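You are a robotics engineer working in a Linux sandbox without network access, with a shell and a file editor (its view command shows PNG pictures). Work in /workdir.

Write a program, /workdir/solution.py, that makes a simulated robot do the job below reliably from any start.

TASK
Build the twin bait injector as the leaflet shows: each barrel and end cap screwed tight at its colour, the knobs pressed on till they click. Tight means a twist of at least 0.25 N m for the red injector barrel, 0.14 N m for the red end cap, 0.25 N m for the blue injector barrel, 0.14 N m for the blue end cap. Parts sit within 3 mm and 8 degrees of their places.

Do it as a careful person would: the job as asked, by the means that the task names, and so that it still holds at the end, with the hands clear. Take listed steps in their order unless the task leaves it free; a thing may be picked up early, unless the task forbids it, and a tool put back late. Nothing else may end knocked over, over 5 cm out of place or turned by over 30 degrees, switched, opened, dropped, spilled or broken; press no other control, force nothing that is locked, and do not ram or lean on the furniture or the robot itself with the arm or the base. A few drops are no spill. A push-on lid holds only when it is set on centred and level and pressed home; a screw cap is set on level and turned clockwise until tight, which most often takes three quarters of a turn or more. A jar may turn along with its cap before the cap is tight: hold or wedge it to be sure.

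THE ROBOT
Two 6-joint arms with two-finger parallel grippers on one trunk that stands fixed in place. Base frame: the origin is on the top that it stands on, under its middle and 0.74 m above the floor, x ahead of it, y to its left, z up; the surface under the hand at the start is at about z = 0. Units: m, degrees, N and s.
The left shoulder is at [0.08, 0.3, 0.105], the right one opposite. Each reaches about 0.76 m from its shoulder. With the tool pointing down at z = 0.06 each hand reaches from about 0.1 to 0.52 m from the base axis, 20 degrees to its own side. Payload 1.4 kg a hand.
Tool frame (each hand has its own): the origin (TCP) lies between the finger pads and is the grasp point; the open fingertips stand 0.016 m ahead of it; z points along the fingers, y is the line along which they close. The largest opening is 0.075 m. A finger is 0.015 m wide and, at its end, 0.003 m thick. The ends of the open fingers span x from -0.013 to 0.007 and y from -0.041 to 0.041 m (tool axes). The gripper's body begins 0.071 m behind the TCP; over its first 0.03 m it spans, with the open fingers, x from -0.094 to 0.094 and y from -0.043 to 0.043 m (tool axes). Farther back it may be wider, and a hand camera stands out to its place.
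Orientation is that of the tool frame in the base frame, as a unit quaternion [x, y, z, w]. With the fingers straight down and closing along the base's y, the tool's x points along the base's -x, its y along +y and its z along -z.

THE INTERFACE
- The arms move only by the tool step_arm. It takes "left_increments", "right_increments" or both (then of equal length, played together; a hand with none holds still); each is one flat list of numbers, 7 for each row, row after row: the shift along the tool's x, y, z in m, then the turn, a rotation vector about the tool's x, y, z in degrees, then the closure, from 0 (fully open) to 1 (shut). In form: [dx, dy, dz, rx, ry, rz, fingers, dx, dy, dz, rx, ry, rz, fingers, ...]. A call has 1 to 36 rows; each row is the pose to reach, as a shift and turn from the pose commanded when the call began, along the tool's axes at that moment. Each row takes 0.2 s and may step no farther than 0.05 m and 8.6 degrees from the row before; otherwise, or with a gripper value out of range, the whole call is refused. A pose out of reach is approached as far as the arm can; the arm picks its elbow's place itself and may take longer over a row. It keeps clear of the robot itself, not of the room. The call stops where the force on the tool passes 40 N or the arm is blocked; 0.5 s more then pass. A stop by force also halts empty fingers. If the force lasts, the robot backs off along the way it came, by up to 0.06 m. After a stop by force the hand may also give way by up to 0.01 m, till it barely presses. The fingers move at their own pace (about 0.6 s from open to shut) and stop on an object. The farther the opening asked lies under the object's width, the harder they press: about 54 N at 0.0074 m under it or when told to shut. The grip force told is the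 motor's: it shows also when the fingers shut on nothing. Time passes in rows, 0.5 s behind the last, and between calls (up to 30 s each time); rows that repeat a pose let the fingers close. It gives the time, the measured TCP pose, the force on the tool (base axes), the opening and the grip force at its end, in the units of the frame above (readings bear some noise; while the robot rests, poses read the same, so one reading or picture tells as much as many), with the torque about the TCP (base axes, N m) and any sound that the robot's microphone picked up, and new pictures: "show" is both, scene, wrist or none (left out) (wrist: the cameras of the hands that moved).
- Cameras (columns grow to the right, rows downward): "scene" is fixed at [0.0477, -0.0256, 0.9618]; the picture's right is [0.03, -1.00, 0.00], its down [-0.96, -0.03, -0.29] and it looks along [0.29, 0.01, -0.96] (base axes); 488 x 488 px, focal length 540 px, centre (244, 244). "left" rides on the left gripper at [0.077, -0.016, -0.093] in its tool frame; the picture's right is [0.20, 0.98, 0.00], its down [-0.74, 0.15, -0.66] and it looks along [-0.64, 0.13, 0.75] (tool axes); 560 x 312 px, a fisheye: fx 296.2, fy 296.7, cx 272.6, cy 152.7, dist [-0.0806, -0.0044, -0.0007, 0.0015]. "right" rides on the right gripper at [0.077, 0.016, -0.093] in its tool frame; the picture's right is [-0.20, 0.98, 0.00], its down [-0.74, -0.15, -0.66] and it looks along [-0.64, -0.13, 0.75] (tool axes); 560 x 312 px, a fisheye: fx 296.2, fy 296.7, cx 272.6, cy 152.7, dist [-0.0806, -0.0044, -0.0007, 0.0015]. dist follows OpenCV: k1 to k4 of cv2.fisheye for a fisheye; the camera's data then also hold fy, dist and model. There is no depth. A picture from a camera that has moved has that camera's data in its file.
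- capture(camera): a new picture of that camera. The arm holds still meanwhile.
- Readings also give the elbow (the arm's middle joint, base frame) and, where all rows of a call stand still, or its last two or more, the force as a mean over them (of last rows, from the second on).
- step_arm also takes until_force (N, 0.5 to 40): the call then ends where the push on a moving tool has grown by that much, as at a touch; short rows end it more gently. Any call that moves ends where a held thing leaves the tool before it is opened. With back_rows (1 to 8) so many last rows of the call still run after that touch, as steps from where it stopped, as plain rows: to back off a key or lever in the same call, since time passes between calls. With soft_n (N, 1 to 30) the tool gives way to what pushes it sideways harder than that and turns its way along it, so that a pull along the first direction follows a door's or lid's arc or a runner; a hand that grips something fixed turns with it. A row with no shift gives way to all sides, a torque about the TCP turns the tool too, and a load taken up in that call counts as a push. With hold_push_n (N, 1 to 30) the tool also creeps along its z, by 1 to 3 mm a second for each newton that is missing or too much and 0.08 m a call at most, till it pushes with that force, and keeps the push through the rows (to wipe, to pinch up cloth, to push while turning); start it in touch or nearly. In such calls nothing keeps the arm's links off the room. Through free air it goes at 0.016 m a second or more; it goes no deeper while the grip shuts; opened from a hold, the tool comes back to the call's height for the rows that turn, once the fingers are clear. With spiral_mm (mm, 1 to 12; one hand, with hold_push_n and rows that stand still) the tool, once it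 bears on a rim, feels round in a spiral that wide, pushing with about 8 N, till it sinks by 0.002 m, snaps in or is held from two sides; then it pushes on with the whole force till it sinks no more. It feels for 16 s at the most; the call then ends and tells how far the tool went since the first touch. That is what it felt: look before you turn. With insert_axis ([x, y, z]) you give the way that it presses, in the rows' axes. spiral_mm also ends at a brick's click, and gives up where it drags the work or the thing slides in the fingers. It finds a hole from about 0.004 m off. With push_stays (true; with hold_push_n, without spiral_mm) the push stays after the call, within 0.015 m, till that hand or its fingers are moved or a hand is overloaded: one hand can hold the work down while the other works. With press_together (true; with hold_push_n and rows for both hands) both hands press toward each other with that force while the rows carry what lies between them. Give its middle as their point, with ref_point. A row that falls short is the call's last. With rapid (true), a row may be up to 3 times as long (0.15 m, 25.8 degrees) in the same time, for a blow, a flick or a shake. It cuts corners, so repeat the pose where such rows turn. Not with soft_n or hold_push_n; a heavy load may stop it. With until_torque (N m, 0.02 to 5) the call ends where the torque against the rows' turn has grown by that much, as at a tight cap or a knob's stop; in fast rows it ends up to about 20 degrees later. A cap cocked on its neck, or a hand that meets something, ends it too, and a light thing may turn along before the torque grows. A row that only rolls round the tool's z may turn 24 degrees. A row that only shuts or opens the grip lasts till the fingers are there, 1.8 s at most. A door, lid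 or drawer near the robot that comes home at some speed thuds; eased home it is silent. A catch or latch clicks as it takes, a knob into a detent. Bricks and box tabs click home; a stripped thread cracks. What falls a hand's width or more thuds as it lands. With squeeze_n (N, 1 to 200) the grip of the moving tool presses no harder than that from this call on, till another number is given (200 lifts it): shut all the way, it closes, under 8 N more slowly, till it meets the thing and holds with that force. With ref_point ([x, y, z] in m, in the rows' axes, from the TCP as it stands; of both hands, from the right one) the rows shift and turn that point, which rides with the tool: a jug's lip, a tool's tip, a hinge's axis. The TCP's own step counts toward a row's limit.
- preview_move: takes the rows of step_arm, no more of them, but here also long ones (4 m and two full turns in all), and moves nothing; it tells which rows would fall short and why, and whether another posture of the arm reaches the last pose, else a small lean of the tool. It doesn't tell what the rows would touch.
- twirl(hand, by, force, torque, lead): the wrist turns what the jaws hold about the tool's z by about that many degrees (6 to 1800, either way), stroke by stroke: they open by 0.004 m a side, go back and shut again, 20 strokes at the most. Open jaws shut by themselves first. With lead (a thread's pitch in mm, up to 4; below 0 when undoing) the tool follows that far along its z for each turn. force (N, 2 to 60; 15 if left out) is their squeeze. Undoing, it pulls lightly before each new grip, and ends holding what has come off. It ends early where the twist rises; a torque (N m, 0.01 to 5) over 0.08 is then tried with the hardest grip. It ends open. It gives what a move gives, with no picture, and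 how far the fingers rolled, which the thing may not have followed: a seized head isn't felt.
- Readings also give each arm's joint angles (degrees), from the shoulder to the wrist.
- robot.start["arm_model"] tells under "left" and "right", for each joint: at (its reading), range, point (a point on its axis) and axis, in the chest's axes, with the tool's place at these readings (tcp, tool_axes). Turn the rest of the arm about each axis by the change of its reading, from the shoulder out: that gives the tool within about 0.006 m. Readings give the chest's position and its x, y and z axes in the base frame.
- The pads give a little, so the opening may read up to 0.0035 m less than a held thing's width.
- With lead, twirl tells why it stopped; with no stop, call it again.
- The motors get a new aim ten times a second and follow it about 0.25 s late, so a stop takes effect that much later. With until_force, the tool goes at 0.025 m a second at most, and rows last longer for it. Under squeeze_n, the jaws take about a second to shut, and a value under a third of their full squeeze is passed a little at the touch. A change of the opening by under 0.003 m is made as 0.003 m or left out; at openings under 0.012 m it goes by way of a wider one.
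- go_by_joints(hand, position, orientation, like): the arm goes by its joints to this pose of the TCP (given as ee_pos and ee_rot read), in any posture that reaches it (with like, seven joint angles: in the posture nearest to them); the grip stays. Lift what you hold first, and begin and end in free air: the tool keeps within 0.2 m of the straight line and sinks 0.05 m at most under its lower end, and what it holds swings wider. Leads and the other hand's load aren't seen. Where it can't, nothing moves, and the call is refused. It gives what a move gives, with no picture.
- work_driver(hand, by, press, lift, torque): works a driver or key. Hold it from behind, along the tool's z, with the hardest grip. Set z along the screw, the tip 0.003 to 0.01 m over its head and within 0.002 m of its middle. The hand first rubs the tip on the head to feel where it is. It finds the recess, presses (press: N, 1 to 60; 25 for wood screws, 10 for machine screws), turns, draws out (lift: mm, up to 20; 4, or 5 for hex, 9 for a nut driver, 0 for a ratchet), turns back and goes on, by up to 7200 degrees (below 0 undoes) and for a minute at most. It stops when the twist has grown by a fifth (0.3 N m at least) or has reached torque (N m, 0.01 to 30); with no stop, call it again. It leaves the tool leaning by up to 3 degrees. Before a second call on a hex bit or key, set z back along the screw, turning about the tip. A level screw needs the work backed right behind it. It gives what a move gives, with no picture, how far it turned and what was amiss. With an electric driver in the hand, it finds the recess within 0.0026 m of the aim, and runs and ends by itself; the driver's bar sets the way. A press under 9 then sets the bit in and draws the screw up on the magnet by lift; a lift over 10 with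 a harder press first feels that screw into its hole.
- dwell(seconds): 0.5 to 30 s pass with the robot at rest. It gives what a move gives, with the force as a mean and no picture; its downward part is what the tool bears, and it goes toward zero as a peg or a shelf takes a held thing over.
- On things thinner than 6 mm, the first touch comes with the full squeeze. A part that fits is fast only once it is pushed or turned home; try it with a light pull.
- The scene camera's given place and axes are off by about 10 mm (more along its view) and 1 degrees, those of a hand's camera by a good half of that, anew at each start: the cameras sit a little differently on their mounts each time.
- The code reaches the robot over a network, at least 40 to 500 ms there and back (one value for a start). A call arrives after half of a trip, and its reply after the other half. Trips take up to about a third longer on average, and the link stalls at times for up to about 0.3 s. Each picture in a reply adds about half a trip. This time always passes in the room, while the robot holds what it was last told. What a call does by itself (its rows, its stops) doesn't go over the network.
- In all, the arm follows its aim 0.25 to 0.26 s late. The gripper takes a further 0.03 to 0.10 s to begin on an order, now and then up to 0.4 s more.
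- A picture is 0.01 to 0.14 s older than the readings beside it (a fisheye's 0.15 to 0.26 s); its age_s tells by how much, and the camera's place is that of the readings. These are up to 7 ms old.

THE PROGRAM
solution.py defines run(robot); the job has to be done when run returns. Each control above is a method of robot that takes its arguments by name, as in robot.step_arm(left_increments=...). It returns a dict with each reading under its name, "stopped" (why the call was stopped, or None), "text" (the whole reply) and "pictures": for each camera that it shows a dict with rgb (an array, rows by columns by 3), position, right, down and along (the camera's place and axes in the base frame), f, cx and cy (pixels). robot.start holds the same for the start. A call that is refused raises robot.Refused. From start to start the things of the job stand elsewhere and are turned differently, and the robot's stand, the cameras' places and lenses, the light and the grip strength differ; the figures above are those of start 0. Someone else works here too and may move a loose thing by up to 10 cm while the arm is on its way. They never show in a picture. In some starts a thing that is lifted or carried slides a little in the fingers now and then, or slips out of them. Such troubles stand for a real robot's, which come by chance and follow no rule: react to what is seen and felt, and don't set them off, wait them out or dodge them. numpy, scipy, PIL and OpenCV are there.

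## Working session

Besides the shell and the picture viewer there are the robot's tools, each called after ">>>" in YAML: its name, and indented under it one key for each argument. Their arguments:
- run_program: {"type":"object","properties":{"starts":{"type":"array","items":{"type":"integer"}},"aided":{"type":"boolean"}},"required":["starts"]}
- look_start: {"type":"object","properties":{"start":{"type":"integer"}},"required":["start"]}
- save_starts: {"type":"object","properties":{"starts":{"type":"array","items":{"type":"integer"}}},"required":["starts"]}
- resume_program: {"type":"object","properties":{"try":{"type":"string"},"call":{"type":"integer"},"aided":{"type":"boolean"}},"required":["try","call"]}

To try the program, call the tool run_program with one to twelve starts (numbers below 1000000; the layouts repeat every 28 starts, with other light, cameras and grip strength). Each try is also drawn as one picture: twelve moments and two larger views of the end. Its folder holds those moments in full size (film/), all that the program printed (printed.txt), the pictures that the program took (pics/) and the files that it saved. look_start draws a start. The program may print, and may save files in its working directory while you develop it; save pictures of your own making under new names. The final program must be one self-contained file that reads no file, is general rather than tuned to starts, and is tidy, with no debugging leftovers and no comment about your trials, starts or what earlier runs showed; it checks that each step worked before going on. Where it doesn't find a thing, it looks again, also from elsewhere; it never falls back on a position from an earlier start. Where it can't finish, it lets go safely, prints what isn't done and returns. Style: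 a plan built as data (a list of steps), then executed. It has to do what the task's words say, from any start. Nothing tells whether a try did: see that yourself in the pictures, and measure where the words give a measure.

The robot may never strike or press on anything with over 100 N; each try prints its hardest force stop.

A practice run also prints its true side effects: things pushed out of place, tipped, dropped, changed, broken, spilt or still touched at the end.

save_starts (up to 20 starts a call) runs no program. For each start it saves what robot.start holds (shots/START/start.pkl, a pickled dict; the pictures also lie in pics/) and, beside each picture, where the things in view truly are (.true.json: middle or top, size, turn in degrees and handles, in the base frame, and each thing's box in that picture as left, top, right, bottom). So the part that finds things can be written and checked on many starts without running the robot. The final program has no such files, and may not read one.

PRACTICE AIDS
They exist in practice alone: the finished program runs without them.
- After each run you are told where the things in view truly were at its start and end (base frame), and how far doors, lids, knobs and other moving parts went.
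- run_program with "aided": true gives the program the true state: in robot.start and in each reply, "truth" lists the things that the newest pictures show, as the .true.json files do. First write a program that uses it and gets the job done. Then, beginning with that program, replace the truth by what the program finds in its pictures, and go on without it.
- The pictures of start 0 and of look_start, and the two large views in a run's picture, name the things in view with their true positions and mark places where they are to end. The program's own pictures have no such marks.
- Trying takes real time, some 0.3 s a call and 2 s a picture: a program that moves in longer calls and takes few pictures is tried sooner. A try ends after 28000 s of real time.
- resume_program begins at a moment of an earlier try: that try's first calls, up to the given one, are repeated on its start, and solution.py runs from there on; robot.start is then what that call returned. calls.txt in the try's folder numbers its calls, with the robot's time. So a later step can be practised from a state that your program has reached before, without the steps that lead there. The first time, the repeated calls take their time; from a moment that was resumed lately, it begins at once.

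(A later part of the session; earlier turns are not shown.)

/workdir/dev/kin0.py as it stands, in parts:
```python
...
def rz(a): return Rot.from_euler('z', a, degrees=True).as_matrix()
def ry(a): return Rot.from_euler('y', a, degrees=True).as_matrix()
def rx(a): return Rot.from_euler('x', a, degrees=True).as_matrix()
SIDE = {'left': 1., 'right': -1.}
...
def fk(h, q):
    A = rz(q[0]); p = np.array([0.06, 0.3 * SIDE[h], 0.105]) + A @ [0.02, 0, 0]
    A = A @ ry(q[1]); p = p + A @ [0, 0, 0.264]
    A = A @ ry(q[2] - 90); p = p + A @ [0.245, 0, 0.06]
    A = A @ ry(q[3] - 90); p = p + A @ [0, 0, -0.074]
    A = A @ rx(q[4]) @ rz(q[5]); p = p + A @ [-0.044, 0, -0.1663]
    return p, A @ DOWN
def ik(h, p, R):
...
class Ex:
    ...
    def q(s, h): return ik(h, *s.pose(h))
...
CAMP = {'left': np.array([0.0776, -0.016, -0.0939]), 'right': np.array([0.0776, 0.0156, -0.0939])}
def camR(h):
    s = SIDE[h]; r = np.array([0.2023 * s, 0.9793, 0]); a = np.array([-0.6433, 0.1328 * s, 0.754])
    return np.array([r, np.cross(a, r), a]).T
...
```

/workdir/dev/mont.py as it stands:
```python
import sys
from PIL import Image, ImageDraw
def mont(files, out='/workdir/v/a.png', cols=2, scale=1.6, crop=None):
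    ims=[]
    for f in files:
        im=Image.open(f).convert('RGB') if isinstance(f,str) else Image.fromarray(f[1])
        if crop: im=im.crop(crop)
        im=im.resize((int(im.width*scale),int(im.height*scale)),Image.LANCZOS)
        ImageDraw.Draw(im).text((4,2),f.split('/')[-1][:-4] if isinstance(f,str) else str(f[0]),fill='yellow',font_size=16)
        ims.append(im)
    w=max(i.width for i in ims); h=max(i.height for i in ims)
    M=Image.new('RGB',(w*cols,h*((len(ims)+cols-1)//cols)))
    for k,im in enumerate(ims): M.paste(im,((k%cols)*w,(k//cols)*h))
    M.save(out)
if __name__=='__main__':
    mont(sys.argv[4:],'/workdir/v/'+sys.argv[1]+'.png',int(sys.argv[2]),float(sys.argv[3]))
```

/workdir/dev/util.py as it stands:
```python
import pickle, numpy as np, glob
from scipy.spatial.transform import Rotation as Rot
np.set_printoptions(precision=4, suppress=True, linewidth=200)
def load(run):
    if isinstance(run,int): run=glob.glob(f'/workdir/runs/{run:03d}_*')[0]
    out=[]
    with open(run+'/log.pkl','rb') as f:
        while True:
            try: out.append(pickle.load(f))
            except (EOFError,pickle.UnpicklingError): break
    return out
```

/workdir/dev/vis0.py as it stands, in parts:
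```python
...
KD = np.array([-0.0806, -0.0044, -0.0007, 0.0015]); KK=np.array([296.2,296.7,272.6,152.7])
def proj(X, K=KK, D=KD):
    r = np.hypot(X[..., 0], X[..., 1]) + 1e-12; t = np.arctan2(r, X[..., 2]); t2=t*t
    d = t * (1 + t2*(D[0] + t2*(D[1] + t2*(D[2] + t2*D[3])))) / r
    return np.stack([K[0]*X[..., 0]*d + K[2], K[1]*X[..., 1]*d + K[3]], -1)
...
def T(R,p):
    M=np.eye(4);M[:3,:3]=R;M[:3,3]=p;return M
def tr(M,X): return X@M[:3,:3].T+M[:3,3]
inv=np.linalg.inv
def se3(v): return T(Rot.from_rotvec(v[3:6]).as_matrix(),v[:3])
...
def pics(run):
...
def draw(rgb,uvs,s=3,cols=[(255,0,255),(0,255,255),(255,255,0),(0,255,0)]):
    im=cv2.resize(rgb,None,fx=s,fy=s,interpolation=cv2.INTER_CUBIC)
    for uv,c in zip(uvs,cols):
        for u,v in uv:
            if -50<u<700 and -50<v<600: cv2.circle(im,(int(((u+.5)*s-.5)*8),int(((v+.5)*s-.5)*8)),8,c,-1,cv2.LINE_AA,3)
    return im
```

View /workdir/v/a.png

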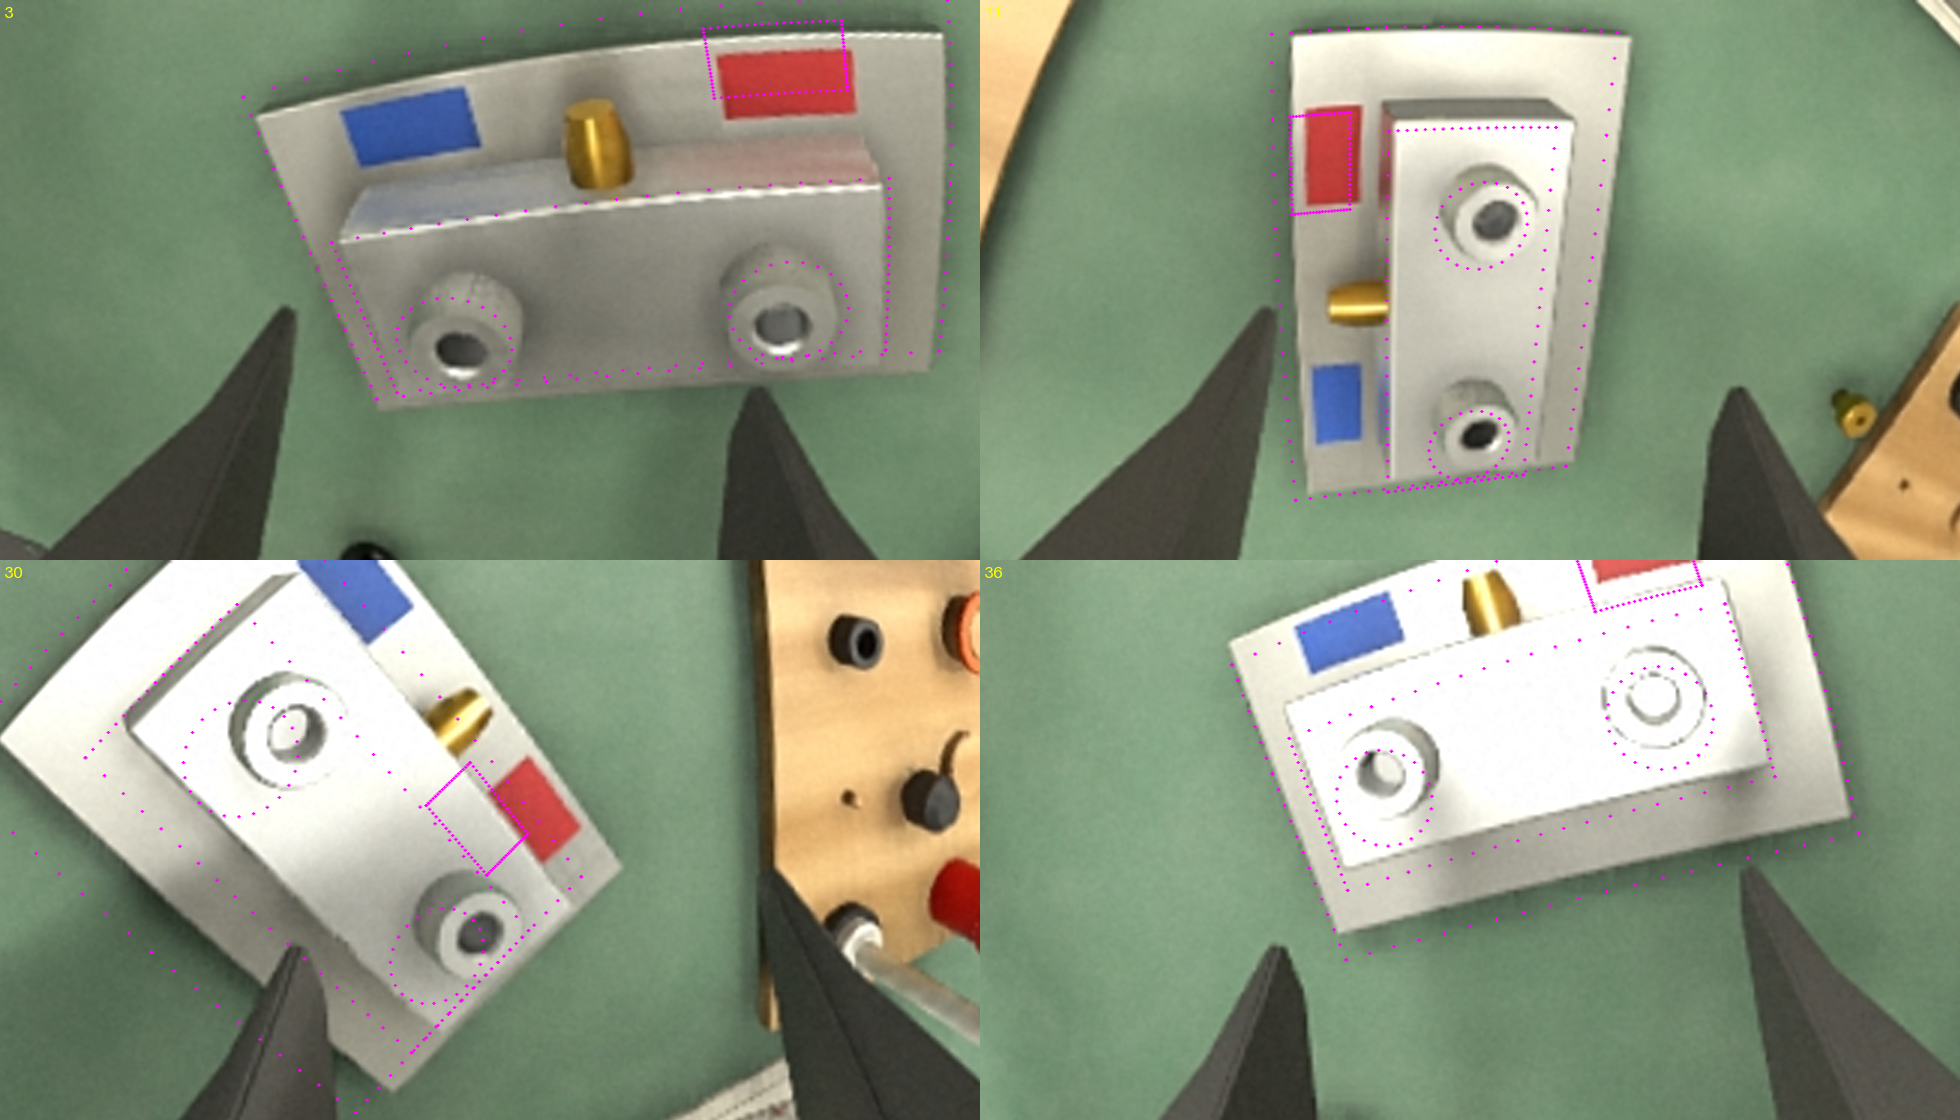

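```bash
cd /workdir; cat >> dev/vis0.py <<'E'
def sample(img, uv):
    return cv2.remap(img, uv[...,0].astype(np.float32), uv[...,1].astype(np.float32), cv2.INTER_CUBIC, borderMode=cv2.BORDER_REPLICATE)
def find_edges(img, uv, nrm, tan, reach, chan=None):
    s=np.arange(-reach-2,reach+2.01,0.5)
    prof=sum(sample(img, uv[:,None]+s[None,:,None]*nrm[:,None]+k*tan[:,None]) for k in (-1,0,1))/3
    g=prof[:,2:]-prof[:,:-2]; s=s[1:-1]
    if chan is None: m=np.linalg.norm(g,axis=2)
    else:
        c=prof/(prof.sum(2,keepdims=True)+40)
        gc=c[:,4:]-c[:,:-4]; m=np.maximum((gc*chan[:,None]).sum(2),0)*400; s=s[1:-1]
    pk=(m[:,1:-1]>=m[:,:-2])&(m[:,1:-1]>m[:,2:])
    sc=pk*m[:,1:-1]*np.exp(-.5*(s[1:-1]/(reach*.8))**2)
    k=sc.argmax(1)+1; i=np.arange(len(uv)); a,b,c=m[i,k-1],m[i,k],m[i,k+1]
    return s[k]+0.25*(a-c)/np.minimum(a-2*b+c,-1e-6), np.where(sc.max(1)>0,b,0)
def box_hit(X,C,lo,hi):
    d=C-X; t1=(lo-X)/d; t2=(hi-X)/d
    return np.maximum(np.minimum(t1,t2).max(1),0.0)<np.minimum(np.maximum(t1,t2).min(1),1)
def cyl_hit(X,C,c,r,z0,z1):
    d=C-X; o=X[:,:2]-c; a=(d[:,:2]**2).sum(1); b=(o*d[:,:2]).sum(1); q=b*b-a*((o*o).sum(1)-r*r); s=np.sqrt(np.maximum(q,0))
    za=(z0-X[:,2])/d[:,2]; zb=(z1-X[:,2])/d[:,2]
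    return (q>0)&(np.maximum(np.maximum((-b-s)/a,np.minimum(za,zb)),0)<np.minimum((-b+s)/a,np.maximum(za,zb)))
E
cat > dev/blockfit.py <<'E'
exec(open('/workdir/dev/vis0.py').read())
from scipy.optimize import least_squares
import scipy.sparse as sp
names='bx by bz tx ty tz sx rb rh px0 px1 py0 py1 cy'.split()
D0=np.array([80,50,6,56,22,36,33,12,6,25,55,27,43,0.])
def seg(a,b,n):
    a=np.array(a,float);b=np.array(b,float); t=(np.arange(n)+1)/(n+1); return a+t[:,None]*(b-a), np.tile((b-a)/np.linalg.norm(b-a),(n,1))
def model(D,C):
    bx,by,bz,tx,ty,tz,sx,rb,rh,px0,px1,py0,py1,cy=D; out=[]
    def rect(x0,x1,y0,y1,z,kind,nn,low=False):
        c=[[x0,y0],[x1,y0],[x1,y1],[x0,y1]]; facing=[C[1]<-50,C[0]>80,C[1]>50,C[0]<-80]
        for i in range(4):
            zz=0 if low and facing[i] else z
            out.append((*seg(c[i]+[zz],c[(i+1)%4]+[zz],nn[i%2]),(5 if zz==0 else kind)))
    rect(-bx,bx,-by,by,bz,0,(30,20),True)
    rect(-px1,-px0,-py1,-py0,bz,1,(8,4)); rect(px0,px1,-py1,-py0,bz,2,(8,4))
    rect(-tx,tx,cy-ty,cy+ty,tz,3,(20,10))
    a=np.arange(20)*2*np.pi/20
    for s in(-1,1):
        for r,k in((rb,6),(rh,4)): out.append((np.c_[s*sx+r*np.cos(a),cy+r*np.sin(a),a*0+48],np.c_[-np.sin(a),np.cos(a),a*0],k))
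    return np.concatenate([o[0] for o in out])/1000,np.concatenate([o[1] for o in out]),np.concatenate([[o[2]]*len(o[0]) for o in out])
CH=np.array([[-.5,1,-.5],[-1,.5,.5],[.5,.5,-1],[0,0,0],[0,0,0],[-.5,1,-.5],[0,0,0]])
def measure(p,M,D,reach,coarse):
    C=inv(M)[:3,3]; X,t,k=model(D,C*1000)
    vis=~box_hit(X,C,np.array([-D[3]-1,-D[4]-1,0])/1000,np.array([D[3]+1,D[4]+1,D[5]+1])/1000)|(X[:,2]>0.03)
    for s in(-1,1): vis&=~cyl_hit(X,C,[s*D[6]/1000,0],0.014,0.036,0.049)|(X[:,2]>0.04)
    uv=proj(tr(M,X)); tan=proj(tr(M,X+t*1e-4))-uv; tan/=np.linalg.norm(tan,axis=1)[:,None]; n=np.c_[-tan[:,1],tan[:,0]]
    vis&=(uv[:,0]>15)&(uv[:,0]<545)&(uv[:,1]>4)&(uv[:,1]<305)
    if 'img' not in p:
        p['img']=p['rgb'].astype(np.float32)
    vis&=sample(p['fm'],uv[None])[0]<.5
    if coarse: vis&=np.isin(k,(0,1,2,5))
    off,st=find_edges(p['img'],uv,n,tan,reach,CH[k] if coarse else None)
    vis&=st>8
    return dict(C=C*1000,i=np.flatnonzero(vis),n=n[vis],e=(uv+off[:,None]*n)[vis],k=k[vis],st=st[vis])
def resid(m,M,D,K=KK,KD_=KD):
    X=model(D,m['C'])[0][m['i']]; return ((proj(tr(M,X),K,KD_)-m['e'])*m['n']).sum(1)
def fitpose(p,M,D,sched):
    for reach,coarse in sched:
        m=measure(p,M,D,reach,coarse)
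        if len(m['i'])<30: return M,None
        X=model(D,m['C'])[0][m['i']]
        f=lambda v: np.r_[((proj(tr(M@se3(v),X))-m['e'])*m['n']).sum(1), v[:3]/0.02,v[3:]/0.05]
        M=M@se3(least_squares(f,np.zeros(6),loss='cauchy',f_scale=reach/8+0.1,x_scale=[1e-3]*3+[1e-2]*3,max_nfev=10).x)
    return M,m
def prep(run):
    P,st=pics(run); b=st['truth'][0]; B=T(rz(b['yaw']),b['centre'][:2]+[0]); out=[]
    for h in SIDE:
        Q=[p for p in P if p['h']==h]
        mx=np.percentile([p['rgb'].max(2) for p in Q[:24]],85,axis=0); fm=cv2.dilate(cv2.morphologyEx((mx<105).astype(np.uint8),cv2.MORPH_OPEN,np.ones((3,3))),np.ones((9,9))).astype(np.float32)
        for p in Q[:24]: p['fm']=fm; p['B']=B; p['run']=run; out.append(p)
    return out
if __name__=='__main__':
    P=sum([prep(r) for r in sorted(glob.glob('/workdir/runs/006_*'))],[]); D=D0.copy()
    for p in P:
        p['M'],p['m']=fitpose(p,inv(p['T'])@p['B'],D,[(35,1),(25,1),(15,1),(8,1),(4,1),(3,0)])
    for it in range(3):
        G=[p for p in P if p['m'] is not None and len(p['m']['i'])>110 and np.mean(abs(resid(p['m'],p['M'],D))<1)>.6]
        # Schur-style Gauss-Newton on shared dims
        for gn in range(4):
            H=np.zeros((len(D),)*2);g=np.zeros(len(D));keep=[]
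            for p in G:
                m=p['m'];r=resid(m,p['M'],D);w=1/np.sqrt(1+(r/.4)**2)
                A=np.array([resid(m,p['M']@se3(np.eye(6)[j]*1e-5),D)-r for j in range(6)]).T/1e-5*w[:,None]
                Bm=np.array([resid(m,p['M'],D+np.eye(len(D))[j]*1e-3)-r for j in range(len(D))]).T/1e-3*w[:,None]
                Ap=np.linalg.pinv(A); Br=Bm-A@(Ap@Bm); H+=Br.T@Br; g+=Br.T@(r*w); keep.append((Ap@(r*w),Ap@Bm))
            pr=np.zeros(len(D))+1e-3; pr[0]=1e7
            dD=-np.linalg.solve(H+np.diag(pr),g); D=D+dD
            for p,(a,b) in zip(G,keep): p['M']=p['M']@se3(-a-b@dD)
        print(len(G),dict(zip(names,D.round(2).tolist())))
        for p in P: p['M'],p['m']=fitpose(p,p['M'],D,[(4,1),(2.5,0),(1.5,0)])
    G=[p for p in P if p['m'] is not None]
    r=np.concatenate([resid(p['m'],p['M'],D) for p in G]);k=np.concatenate([p['m']['k'] for p in G])
    for j in range(7): print(j,(k==j).sum(),np.median(r[k==j]).round(3),(1.48*np.median(abs(r[k==j]))).round(3))
    for p in P: p.pop('img',None)
    pickle.dump((P,D),open('/tmp/blk.pkl','wb'))
    mont([(i,draw(P[i]['rgb'],[proj(tr(P[i]['M'],model(D,P[i]['m']['C'])[0])),P[i]['m']['e']],3)[:560,300:1280]) for i in (3,30,99,107,126,132)],cols=2,scale=1)
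E
time python3 dev/blockfit.py
```

```text
44 {'bx': 80.0, 'by': 49.73, 'bz': 8.4, 'tx': 57.55, 'ty': 23.47, 'tz': 34.9, 'sx': 33.83, 'rb': 11.76, 'rh': 5.98, 'px0': 27.27, 'px1': 57.64, 'py0': 29.45, 'py1': 45.99, 'cy': -0.42}
140 {'bx': 80.0, 'by': 49.73, 'bz': 9.43, 'tx': 58.3, 'ty': 24.2, 'tz': 34.04, 'sx': 34.17, 'rb': 11.45, 'rh': 6.01, 'px0': 27.86, 'px1': 58.13, 'py0': 30.22, 'py1': 46.36, 'cy': -0.17}
141 {'bx': 80.0, 'by': 49.76, 'bz': 9.25, 'tx': 58.48, 'ty': 24.44, 'tz': 33.27, 'sx': 34.26, 'rb': 11.12, 'rh': 6.09, 'px0': 27.85, 'px1': 58.11, 'py0': 30.27, 'py1': 46.39, 'cy': -0.22}
0 7800 -0.026 0.175
1 2124 0.02 0.204
2 2183 -0.007 0.199
3 6943 -0.048 0.374
4 5135 0.018 0.572
5 2946 0.232 0.44
6 4632 0.083 0.351
real	1m5.081s
user	1m3.586s
sys	0m1.089s
```

View /workdir/v/a.png

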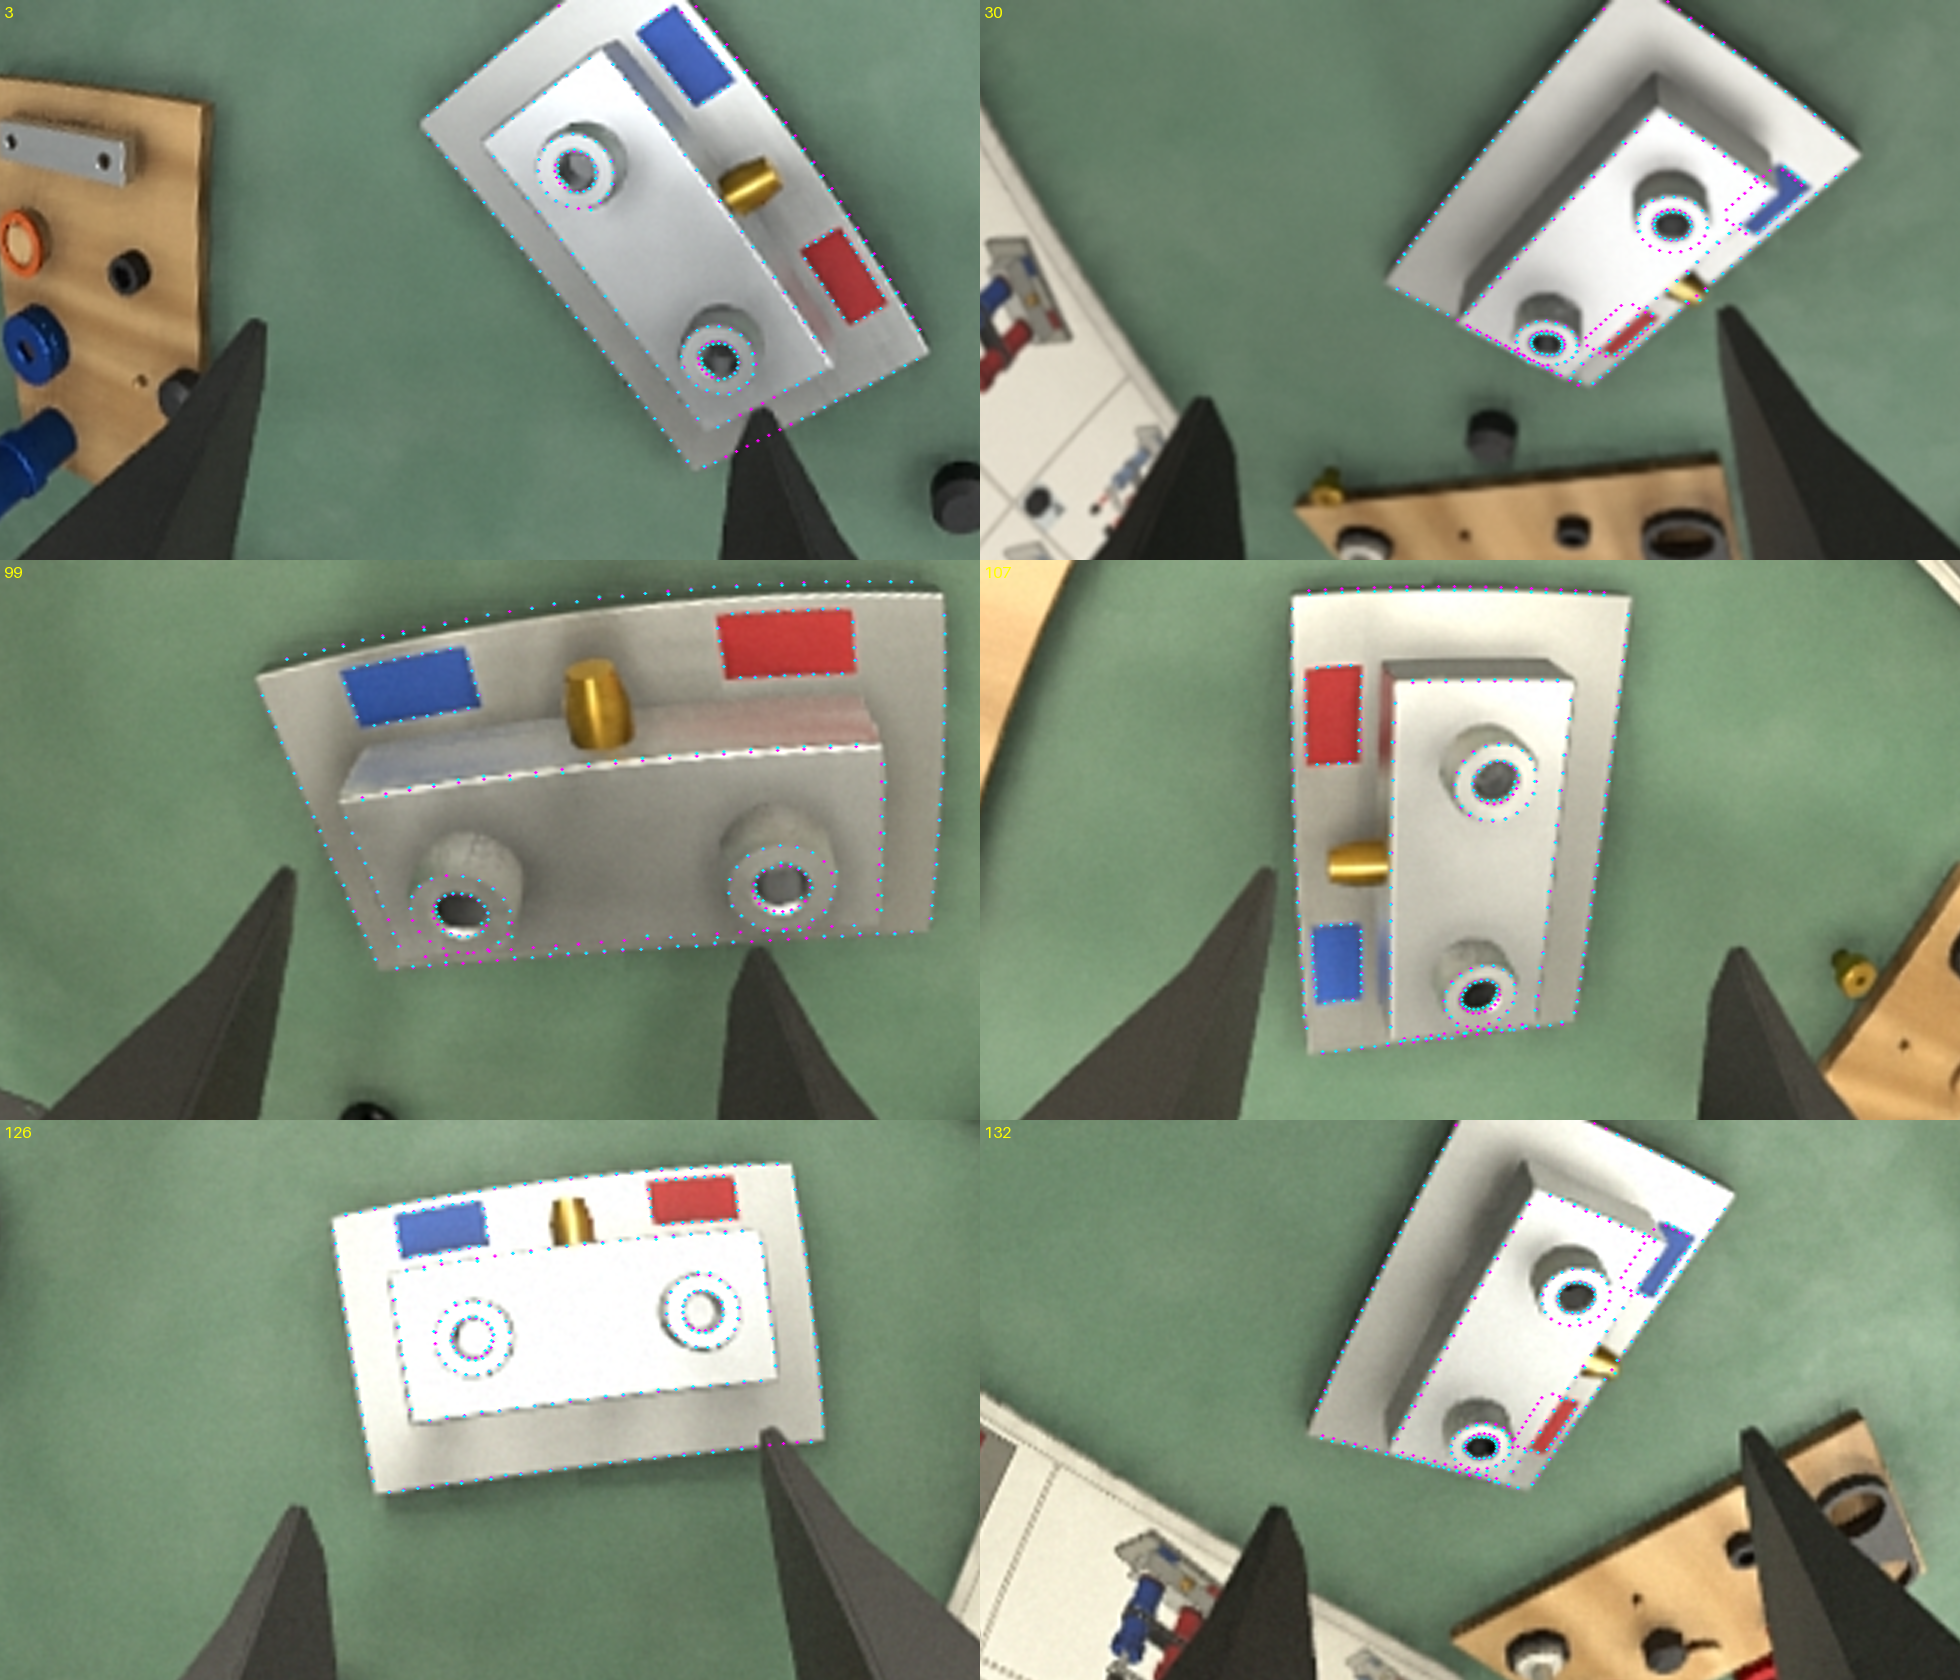

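```bash
cd /workdir; cat > dev/blockfit2.py <<'E'
src=open('/workdir/dev/blockfit.py').read().split("if __name__")[0].replace("rect(-bx,bx,-by,by,bz,0,(30,20),True)","rect(-bx,bx,-by,by,bz,0,(30,20))")
exec(src)
P,D=pickle.load(open('/tmp/blk.pkl','rb'))
def shared(G,D,K,KD_,free):
    v=np.r_[D,K,KD_[:2]]; n=len(D); sc=np.r_[np.ones(n+4),.01,.01]*1e-3
    f=lambda m,M,v: resid(m,M,v[:n],v[n:n+4],np.r_[v[n+4:],KD[2:]])
    Ms=[p['M'] for p in G]
    for gn in range(4):
        H=np.zeros((len(free),)*2);g=np.zeros(len(free));keep=[]
        for p,M in zip(G,Ms):
            m=p['m'];r=f(m,M,v);w=1/np.sqrt(1+(r/.3)**2)
            A=np.array([f(m,M@se3(np.eye(6)[j]*1e-5),v)-r for j in range(6)]).T/1e-5*w[:,None]
            Bm=np.array([(f(m,M,v+np.eye(len(v))[j]*sc[j])-r)/sc[j] for j in free]).T*w[:,None]
            Ap=np.linalg.pinv(A); Br=Bm-A@(Ap@Bm); H+=Br.T@Br; g+=Br.T@(r*w); keep.append((Ap@(r*w),Ap@Bm))
        d=-np.linalg.solve(H+1e-4*np.eye(len(free)),g); v[free]+=d
        Ms=[M@se3(-a-b@d) for M,(a,b) in zip(Ms,keep)]
    return v,Ms
for it in range(2):
    for p in P: p['M'],p['m']=fitpose(p,p['M'],D,[(3,0),(1.5,0)])
    G=[p for p in P if p['m'] is not None and len(p['m']['i'])>110 and np.mean(abs(resid(p['m'],p['M'],D))<1)>.6]
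    v,Ms=shared(G,D,KK,KD,list(range(1,13))); D=v[:len(D)]; D[13]=0
    for p,M in zip(G,Ms): p['M']=M
    print(len(G),dict(zip(names,D.round(2).tolist())))
for run in sorted(set(p['run'] for p in P)):
    for h in SIDE:
        v,_=shared([p for p in G if p['run']==run and p['h']==h],D,KK,KD,[14,15,16,17,18]); print(run[-7:],h,v[14:])
r=np.concatenate([resid(p['m'],p['M'],D) for p in G]);k=np.concatenate([p['m']['k'] for p in G])
for j in (0,1,2,3,4,6): print(j,(k==j).sum(),np.median(r[k==j]).round(3),(1.48*np.median(abs(r[k==j]))).round(3))
for p in P: p.pop('img',None)
pickle.dump((G,D),open('/tmp/blk2.pkl','wb'))
for p in G[:47]:
    if p['run']!=G[0]['run']: break
    Tt=p['B']@inv(p['M']); h=p['h']; C=T(camR(h),CAMP[h]); A=Tt@inv(C); Bq=p['T']@inv(C)
    print(h[0],ik(h,Bq[:3,3],Bq[:3,:3]).round(0),((A[:3,3]-Bq[:3,3])*1000).round(1),Rot.from_matrix(A[:3,:3]@Bq[:3,:3].T).as_rotvec(degrees=True).round(2))
E
time python3 dev/blockfit2.py
```

```text
140 {'bx': 80.0, 'by': 49.92, 'bz': 9.33, 'tx': 58.47, 'ty': 24.5, 'tz': 33.14, 'sx': 34.26, 'rb': 11.03, 'rh': 6.13, 'px0': 27.82, 'px1': 57.98, 'py0': 30.09, 'py1': 46.25, 'cy': 0.0}
139 {'bx': 80.0, 'by': 49.93, 'bz': 9.39, 'tx': 58.48, 'ty': 24.5, 'tz': 33.1, 'sx': 34.27, 'rb': 11.03, 'rh': 6.15, 'px0': 27.84, 'px1': 58.0, 'py0': 30.01, 'py1': 46.2, 'cy': 0.0}
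start11 left [294.2894 294.5163 273.0788 150.7912  -0.0816  -0.0044]
start11 right [298.4011 298.6295 272.9948 151.1017  -0.0842  -0.0044]
start16 left [295.7561 295.3229 272.9517 149.455   -0.085   -0.0044]
start16 right [299.5378 300.0852 272.8477 154.3737  -0.0829  -0.0044]
start24 left [296.387  296.2975 273.4397 149.2763  -0.0874  -0.0044]
start24 right [297.2797 297.536  274.1317 150.2668  -0.0881  -0.0044]
0 10513 0.004 0.155
1 2088 -0.017 0.282
2 2159 0.001 0.284
3 6956 -0.006 0.297
4 5163 0.073 0.496
6 4589 -0.003 0.281
l [-26.  -1. 108.  55. -38.  37.] [-2.4  1.1 -3.1] [ 0.07 -0.49  0.16]
l [-35.  13.  81.  83. -30.   8.] [-1.5  1.  -3.1] [ 0.14 -0.72  0.27]
l [-36.  16.  76.  80. -30.  23.] [-2.2  0.8 -2.9] [ 0.22 -0.57  0.2 ]
l [-40.  17.  75.  79. -19.  34.] [-2.3  0.4 -2.8] [ 0.06 -0.62  0.25]
l [-40.  24.  75.  83. -15.  33.] [-2.5 -1.1 -3. ] [-0.03 -0.68  0.16]
l [-31.  22.  74.  78. -22.  69.] [-3.4 -1.3 -1.1] [-0.25 -0.85  0.13]
l [-26.  14.  92.  73. -29.  80.] [-4.1 -1.5 -0.9] [-0.1  -1.19  0.18]
l [-32.  -2. 102.  57. -25.  85.] [-2.1 -1.3 -0.7] [ 0.02 -0.51  0.41]
l [-18.  -4. 102.  62. -25. 112.] [-3.7 -3.1  0.5] [ 0.36 -1.34  0.22]
l [-46.   7.  99.  55.   7.  96.] [-2.2 -0.8 -1.7] [-0.64 -0.71  0.39]
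l [-62.  25.  74.  81.  22.  -6.] [-1.1  0.  -2.7] [-0.21 -0.84  0.72]
l [-51.  16.  82.  72.   5. -15.] [-2.  -0.3 -1.8] [ 0.11 -0.72  0.3 ]
l [-50.  17.  86.  68.  -1. -20.] [-1.   0.5 -2.5] [-0.   -0.73  0.16]
l [-54.   5.  98.  62.   1. -24.] [ 0.2  0.9 -2.4] [ 0.42 -0.23  0.48]
l [-31. -11. 106.  73. -19. -47.] [ 1.3 -0.1 -3.1] [ 0.57 -0.47 -0.  ]
l [-47.  -8. 101.  75.  -3. -52.] [ 1.1  0.  -1.9] [ 0.47 -0.46  0.39]
l [-52.  16.  84.  77. -10. -60.] [ 1.3  0.2 -2.8] [ 0.6  -1.21  0.57]
l [-58.  18.  85.  80.   0. -67.] [ 1.4 -0.9 -2.6] [ 0.29 -1.19  0.65]
l [-58.  14.  84.  82.   5. -79.] [ 0.8 -1.2 -1.5] [ 0.3  -1.22  0.72]
l [ -60.   18.   89.   72.    9. -102.] [ 1.3 -1.6 -1.8] [ 0.2  -1.27  0.61]
l [-55.   7. 100.  59.  -4. -98.] [-0.8 -1.7 -1.1] [ 0.57 -1.5   0.25]
l [ -39.  -17.  114.   50.  -12. -103.] [-1.4 -0.9  0.6] [ 0.52 -1.16  0.55]
l [-32.  18.  85.  72. -30. -44.] [-0.2 -0.8 -3.4] [ 0.67 -0.72 -0.3 ]
l [-20.  17.  95.  74. -56.  -8.] [-2.  -0.7 -4.5] [ 0.26 -0.55 -0.71]
r [29. 20. 84. 80. 37. 32.] [ 2.7  2.  -3.7] [-1.85 -0.98  3.02]
r [56. 17. 88. 66.  1. 58.] [ 2.8 -4.  -5.2] [-3.33 -0.78  2.93]
r [53.  8. 96. 62.  1. 52.] [ 1.4 -2.2 -6.2] [-3.5  -0.88  3.24]
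r [ 51.   4. 102.  53.   4.  52.] [ 1.6 -1.2 -6.5] [-3.78 -1.02  3.  ]
r [40. -4. 93. 65.  9. 62.] [ 0.6 -0.  -8.7] [-3.73 -0.55  2.49]
r [46.  2. 87. 74.  4. 40.] [ 3.  -1.6 -6.2] [-3.32 -0.54  2.75]
r [45. 10. 92. 66.  7. 24.] [ 3.1  0.3 -5.3] [-3.38 -0.77  3.38]
r [45. 27. 74. 81.  8. 10.] [ 5.4  0.4 -4.7] [-2.65 -0.53  3.73]
r [41. 28. 75. 70. 24. -5.] [ 4.3  2.5 -6.8] [-2.86 -1.    3.31]
r [ 20.   0. 103.  66.  42. -61.] [  7.2   3.8 -10.7] [-3.07 -0.88  2.27]
r [ 19.  11.  96.  71.  44. -66.] [  5.1   3.7 -10.7] [-2.79 -1.33  2.65]
r [ 30.  11.  88.  65.  34. -85.] [  8.8  -0.1 -12.2] [-3.08 -1.27  2.08]
r [ 35.   0. 101.  58.  25. -96.] [ 10.6  -2.8 -12.6] [-3.54 -1.12  1.99]
r [  42.    9.   99.   59.    6. -109.] [ 10.4  -8.  -10.2] [-3.78 -0.78  2.61]
r [  46.   12.   95.   52.    1. -100.] [ 11.7  -6.6 -10.2] [-3.96 -1.04  2.24]
r [  48.   14.   80.   74.    8. -113.] [ 11.4  -7.4 -11. ] [-3.67 -1.26  2.75]
r [ 54.  28.  66.  77.  -7. -92.] [12.9 -5.8 -8.1] [-3.96 -0.87  2.75]
r [ 42.  20.  82.  80.   5. -64.] [ 9.2 -3.2 -7.5] [-3.01 -0.68  3.55]
r [ 39.  11.  80.  73.  27. -65.] [  8.2   1.7 -10. ] [-3.2  -1.47  2.51]
r [ 10.  14.  92.  70.  49. -89.] [  4.2   3.1 -12.3] [-2.73 -1.03  2.34]
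r [ 26.  29.  73.  72.  38. -95.] [  5.7  -0.1 -13. ] [-2.89 -1.42  2.45]
r [44. 27. 76. 71. 19. 81.] [ 3.6 -7.7 -5.8] [-2.86 -0.89  2.86]
r [ 56.  35.  63.  81.   3. 105.] [ 2.1 -7.4 -6. ] [-3.16 -0.65  3.14]
real	0m32.893s
user	0m32.097s
sys	0m0.813s
```

```bash
cd /workdir; cat > dev/kinfit.py <<'E'
exec(open('/workdir/dev/blockfit.py').read().split("if __name__")[0].replace("rect(-bx,bx,-by,by,bz,0,(30,20),True)","rect(-bx,bx,-by,by,bz,0,(30,20))"))
G,D=pickle.load(open('/tmp/blk2.pkl','rb'))
def frames(h,q):
    A = rz(q[0]); p0=np.array([0.06, 0.3 * SIDE[h], 0.105]); P=[p0]; Ax=[np.array([0,0,1.])]; p = p0 + A @ [0.02, 0, 0]; P.append(p); Ax.append(A[:,1])
    A = A @ ry(q[1]); p = p + A @ [0, 0, 0.264]; P.append(p); Ax.append(A[:,1])
    A = A @ ry(q[2] - 90); p = p + A @ [0.245, 0, 0.06]; P.append(p); Ax.append(A[:,1])
    A = A @ ry(q[3] - 90); p = p + A @ [0, 0, -0.074]; P.append(p); Ax.append(A[:,0]); P.append(p)
    A = A @ rx(q[4]) @ rz(q[5]); Ax.append(A[:,2]); 
    return np.array(P),np.array(Ax),p+A@[0,0,-.06]
def grav(h,q):
    P,A,g=frames(h,q); ms=[(1,(P[1]+P[2])/2,1.3),(2,(P[2]+P[3])/2,1.0),(3,P[4],0.45),(5,g,0.9)]
    return np.array([sum(np.cross(c-P[j],[0,0,-9.8*m])@A[j] for k,c,m in ms if k>=j) for j in range(6)])
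for p in G:
    h=p['h']; C=T(camR(h),CAMP[h]); Bq=p['T']@inv(C); p['q']=ik(h,Bq[:3,3],Bq[:3,:3]); p['tau']=grav(h,p['q'])
    p['dir']=np.clip((p['qc']-p['q'])/[.35,.9,.85,.75,.65,.55],-1,1)
    m=p['m'];r=resid(m,p['M'],D);w=1/np.sqrt(1+(r/.3)**2)
    A=np.array([resid(m,p['M']@se3(np.eye(6)[j]*1e-5),D)-r for j in range(6)]).T/1e-5*w[:,None]
    p['L']=np.linalg.cholesky(A.T@A/len(r)).T
def pred(p,v):
    h=p['h']; q=p['q']+v[:6]+v[15:21]*p['tau']+v[21:27]*p['dir']+v[33:39]*np.sin(np.radians(p['q']-[0,10,90,70,0,0]))
    t,R=fk(h,q); c=np.array([.06,.3*SIDE[h],0]); base=T(np.eye(3),c)@se3(np.r_[v[27:30]/1000,np.radians(v[30:33])])@T(np.eye(3),-c)
    Cm=base@T(R,t)@T(camR(h),CAMP[h])@se3(np.r_[v[6:9]/1000,np.radians(v[9:12])])
    return inv(Cm)@p['B']@se3([v[12]/1000,v[13]/1000,0,0,0,np.radians(v[14])])
def err(p,v):
    E=inv(p['M'])@pred(p,v); return np.r_[E[:3,3],Rot.from_matrix(E[:3,:3]).as_rotvec()]
if __name__=='__main__':
  for run in sorted(set(p['run'] for p in G)):
    for h in SIDE:
        Q=[p for p in G if p['run']==run and p['h']==h]; print(run[-7:],h,len(Q))
        for name,extra in [('off',{}),('grav',{16:.5,17:.5,18:1,19:1}),('lash',{j:.5 for j in range(21,27)}),('base',{29:5,30:2,31:2}),('gain',{j:2 for j in range(33,39)}),('all',{16:.5,17:.5,18:1,19:1,**{j:.5 for j in range(21,27)},29:5,30:2,31:2})]:
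            sg=np.r_[[3]*6,[5]*3,[.7]*3,.5,.5,.5,[1e-6]*24]
            for j,s in extra.items(): sg[j]=s
            fr=np.flatnonzero(sg>1e-5)
            def full(x): v=np.zeros(39); v[fr]=x; return v
            x=least_squares(lambda x: np.r_[np.concatenate([p['L']@err(p,full(x)) for p in Q])/.3,x/sg[fr]],np.zeros(len(fr)),max_nfev=6).x
            v=full(x); E=np.array([err(p,v) for p in Q])
            print('  %5s px %.2f'%(name,np.sqrt(np.mean([((p['L']@e)**2).sum() for p,e in zip(Q,E)]))),(E[:,:3].std(0)*1000).round(2),np.degrees(E[:,3:].std(0)).round(2),v[:12].round(1),x[15:].round(2))
E
time python3 dev/kinfit.py
```

```text
start11 left 24
    off px 0.60 [0.8  0.57 0.56] [0.26 0.29 0.26] [-0.2 -0.   0.7 -0.9  0.3  0.2  0.6  0.1 -2.   0.2  0.1  0. ] []
   grav px 0.55 [0.8  0.37 0.61] [0.29 0.33 0.25] [-0.2 -0.8  0.8 -0.8  0.3  0.3  0.6 -1.8  0.5  0.3  0.1  0. ] [ 0.05 -0.04  0.61  0.96]
   lash px 0.38 [0.4  0.42 0.58] [0.21 0.22 0.16] [-0.2 -0.1  0.8 -1.1  0.3  0.   0.8  0.5 -1.7  0.4  0.  -0. ] [-0.14  0.02 -0.03 -0.09  0.   -0.15]
   base px 0.56 [0.83 0.5  0.52] [0.21 0.26 0.25] [-0.1 -0.   0.5 -0.7  0.2  0.3  1.   0.3 -2.2  0.2  0.  -0. ] [-2.86  0.21 -0.66]
   gain px 0.55 [0.69 0.54 0.78] [0.24 0.32 0.25] [-0.5  0.   0.1 -0.4  0.3  0.3  0.8 -1.6  0.1  0.2  0.  -0. ] [-0.41 -0.65 -0.61 -0.97 -0.65 -0.19]
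    all px 0.29 [0.4  0.34 0.57] [0.18 0.2  0.13] [-0.1 -0.1 -0.1 -1.   0.2  0.4  1.1 -0.2 -0.5  0.4 -0.  -0.1] [ 0.02  0.16  0.27  0.48 -0.16  0.04 -0.03 -0.03 -0.03 -0.13 -1.32  0.06 -0.7 ]
start11 right 23
    off px 1.06 [1.   1.78 0.62] [0.4  0.21 0.26] [-0.4  0.5 -0.3  1.7 -2.1  2.6  6.1 -0.1  6.   0.1  0.2 -0.4] []
   grav px 0.86 [0.45 1.89 1.1 ] [0.41 0.21 0.24] [-0.   1.4  0.8  1.3 -2.8  2.7  5.9 -0.1  3.7 -0.3  0.3 -0.3] [-0.01 -0.35  1.04 -2.7 ]
   lash px 0.76 [0.89 1.19 0.59] [0.3  0.26 0.09] [-0.3  1.2 -1.1  2.2 -2.2  2.3  4.6 -0.5  6.1  0.1  0.4 -0. ] [-0.18 -0.16  0.01 -0.14  0.01 -0.04]
   base px 1.06 [0.97 1.79 0.46] [0.32 0.21 0.26] [-0.5 -1.   0.1  1.6 -1.9  2.6  6.1 -0.6  6.1  0.1  0.2 -0.4] [ 2.21 -1.2   0.73]
   gain px 0.78 [0.59 1.58 0.88] [0.37 0.2  0.27] [ 0.8  2.5 -2.5  2.6 -2.4  3.   5.6  0.2  4.4 -0.2  0.4 -0.2] [-1.26 -0.34  0.33 -0.66  0.49  0.37]
    all px 0.59 [0.4  1.34 0.65] [0.24 0.17 0.12] [-0.1  1.3 -2.5  1.8 -2.6  2.5  4.7 -1.   5.3 -0.1  0.4 -0.1] [-0.02  0.28  0.51 -1.49 -0.2  -0.03  0.03 -0.03 -0.03 -0.14  2.1  -0.35  0.17]
start16 left 21
    off px 1.45 [1.47 2.89 6.76] [3.55 0.76 0.61] [-0.4  0.2  0.4 -1.7 -0.7  0.4 -4.1 -2.5 -4.7 -0.8  0.2  0.4] []
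   grav px 1.33 [1.63 3.15 6.46] [3.47 0.86 0.61] [-0.5 -2.7 -1.1 -2.3 -0.5  0.4 -3.1 -0.1 -4.4 -0.3 -0.1  0.1] [ 0.24  0.65 -0.97  0.5 ]
   lash px 1.37 [1.4  2.77 6.84] [3.63 0.8  0.6 ] [-0.4 -0.2  0.8 -1.9 -0.7  0.7 -3.3 -3.2 -4.8 -0.9  0.   0.2] [-0.24  0.08 -0.08 -0.09 -0.22 -0.03]
   base px 1.35 [1.67 2.96 6.78] [3.45 0.91 0.61] [-0.4  4.2 -0.1 -2.2 -0.7  0.5 -4.3 -0.9 -5.  -0.6  0.2  0.4] [-1.33 -1.89 -2.92]
   gain px 1.34 [1.48 2.89 6.49] [3.45 0.81 0.63] [ 0.1 -1.7  1.7 -2.  -0.5  0.4 -3.6 -2.9 -1.8 -0.2  0.1  0.2] [ 0.92  1.96  0.36 -0.23 -0.59  0.05]
    all px 1.15 [1.72 3.19 6.39] [3.51 0.9  0.56] [-0.5  0.5 -0.1 -3.1 -0.6  0.8 -2.4 -1.3 -2.9 -0.1 -0.1 -0. ] [ 0.19  0.45 -0.9   1.49 -0.23 -0.16  0.04 -0.05 -0.2  -0.06  3.69 -0.93 -2.37]
start16 right 23
    off px 1.04 [0.98 2.3  0.89] [1.22 0.45 0.38] [-0.9  0.9 -0.2  1.1  0.9 -1.7  1.4  4.9 -5.5 -0.5 -0.3 -0.2] []
   grav px 1.01 [0.84 2.27 0.94] [1.26 0.52 0.4 ] [-1.   0.7 -0.9  1.2  1.  -1.7  2.   3.8 -4.  -0.4 -0.4 -0.3] [0.03 0.05 0.67 0.55]
   lash px 0.80 [0.6  2.08 1.16] [1.24 0.28 0.34] [-0.8  0.9  0.1  0.9  0.9 -1.4  0.4  4.3 -5.1 -0.6 -0.1  0. ] [-0.22 -0.2  -0.09 -0.07 -0.07 -0.04]
   base px 1.03 [0.91 2.34 0.93] [1.27 0.43 0.39] [-1.  -0.1 -0.2  1.3  1.  -1.8  1.5  4.8 -5.5 -0.5 -0.3 -0.2] [-2.43 -0.46  0.42]
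   gain px 1.00 [1.   2.21 1.11] [1.2  0.51 0.47] [-1.   1.7 -1.7  2.3  0.9 -1.6  1.5  4.1 -5.1 -0.5 -0.3 -0.3] [0.14 0.65 0.85 0.04 0.02 0.22]
    all px 0.75 [0.48 2.08 1.21] [1.28 0.27 0.35] [-0.9  1.3 -2.   1.3  1.  -1.4  0.5  3.6 -3.6 -0.6 -0.1 -0. ] [-0.06  0.31  0.11  0.45 -0.23 -0.15 -0.15 -0.1  -0.09 -0.   -1.78  0.   -0.22]
start24 left 24
    off px 0.68 [0.73 0.61 0.78] [0.25 0.28 0.22] [  1.2  -0.4   1.8  -1.3  -2.   -0.5  -1.2   3.9 -11.9  -0.    0.2   0.3] []
   grav px 0.58 [0.67 0.42 0.61] [0.29 0.26 0.21] [  1.2  -1.1   2.5  -1.2  -1.8  -0.1  -1.8   2.4 -10.    0.    0.3   0.4] [ 0.07 -0.2   0.91  0.12]
   lash px 0.51 [0.47 0.45 0.71] [0.26 0.29 0.14] [  1.1  -0.2   1.5  -1.2  -1.9  -0.3  -1.7   3.8 -12.4  -0.1   0.2   0.3] [-0.16  0.02  0.02 -0.06  0.02  0.02]
   base px 0.52 [0.7  0.53 0.8 ] [0.29 0.27 0.23] [  1.6  -0.5   1.6  -1.1  -2.4  -0.5  -0.8   4.4 -12.1   0.1   0.1   0.2] [-0.21  1.15 -0.93]
   gain px 0.55 [0.72 0.38 0.74] [0.22 0.36 0.22] [ 1.  -0.3 -0.3  0.8 -1.9 -0.5 -1.2 -0.9 -5.9  0.1  0.2  0.3] [-0.41  0.97  0.45 -1.58 -1.58  0.06]
    all px 0.30 [0.36 0.28 0.55] [0.22 0.19 0.13] [  1.3   0.4   2.   -1.4  -2.1  -0.1  -1.5   3.1 -10.9   0.    0.2   0.3] [ 0.02 -0.13  0.61  0.4  -0.15 -0.05  0.02 -0.01 -0.01 -0.03  1.87  0.49 -1.22]
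start24 right 24
    off px 0.85 [0.74 1.26 0.54] [0.72 0.25 0.31] [ -0.6   0.4   0.7  -0.1  -0.6   1.3  -0.1   4.6 -11.8   0.2  -0.4  -0.4] []
   grav px 0.83 [0.69 1.26 0.56] [0.71 0.24 0.32] [-0.6  0.1 -0.2  0.1 -0.5  1.4 -0.   2.7 -9.5  0.2 -0.4 -0.5] [0.01 0.14 0.57 0.96]
   lash px 0.49 [0.51 1.08 0.62] [0.63 0.26 0.23] [ -0.4   0.7   0.    0.4  -0.9   0.9  -0.5   2.6 -11.3  -0.1  -0.3  -0.4] [-0.25 -0.04 -0.05 -0.11 -0.11 -0.12]
   base px 0.78 [0.7  1.28 0.59] [0.72 0.24 0.31] [ -0.8  -1.2   0.7   0.2  -0.3   1.3  -0.5   4.7 -12.    0.2  -0.3  -0.4] [-1.26 -1.66 -0.08]
   gain px 0.84 [0.78 1.29 0.78] [0.71 0.28 0.29] [-0.4  0.6 -0.4  1.  -0.4  1.4  0.1  1.7 -8.6  0.1 -0.4 -0.5] [-0.37 -0.61 -0.37 -1.16 -0.96  0.1 ]
    all px 0.42 [0.44 1.09 0.6 ] [0.65 0.21 0.22] [ -0.6   0.2   0.1   0.4  -0.6   0.9  -0.8   1.6 -10.1  -0.1  -0.3  -0.3] [-0.02  0.01  0.33  0.71 -0.24 -0.06 -0.06 -0.09 -0.1  -0.1   1.3  -0.83 -0.33]
real	0m45.882s
user	0m45.614s
sys	0m0.230s
```

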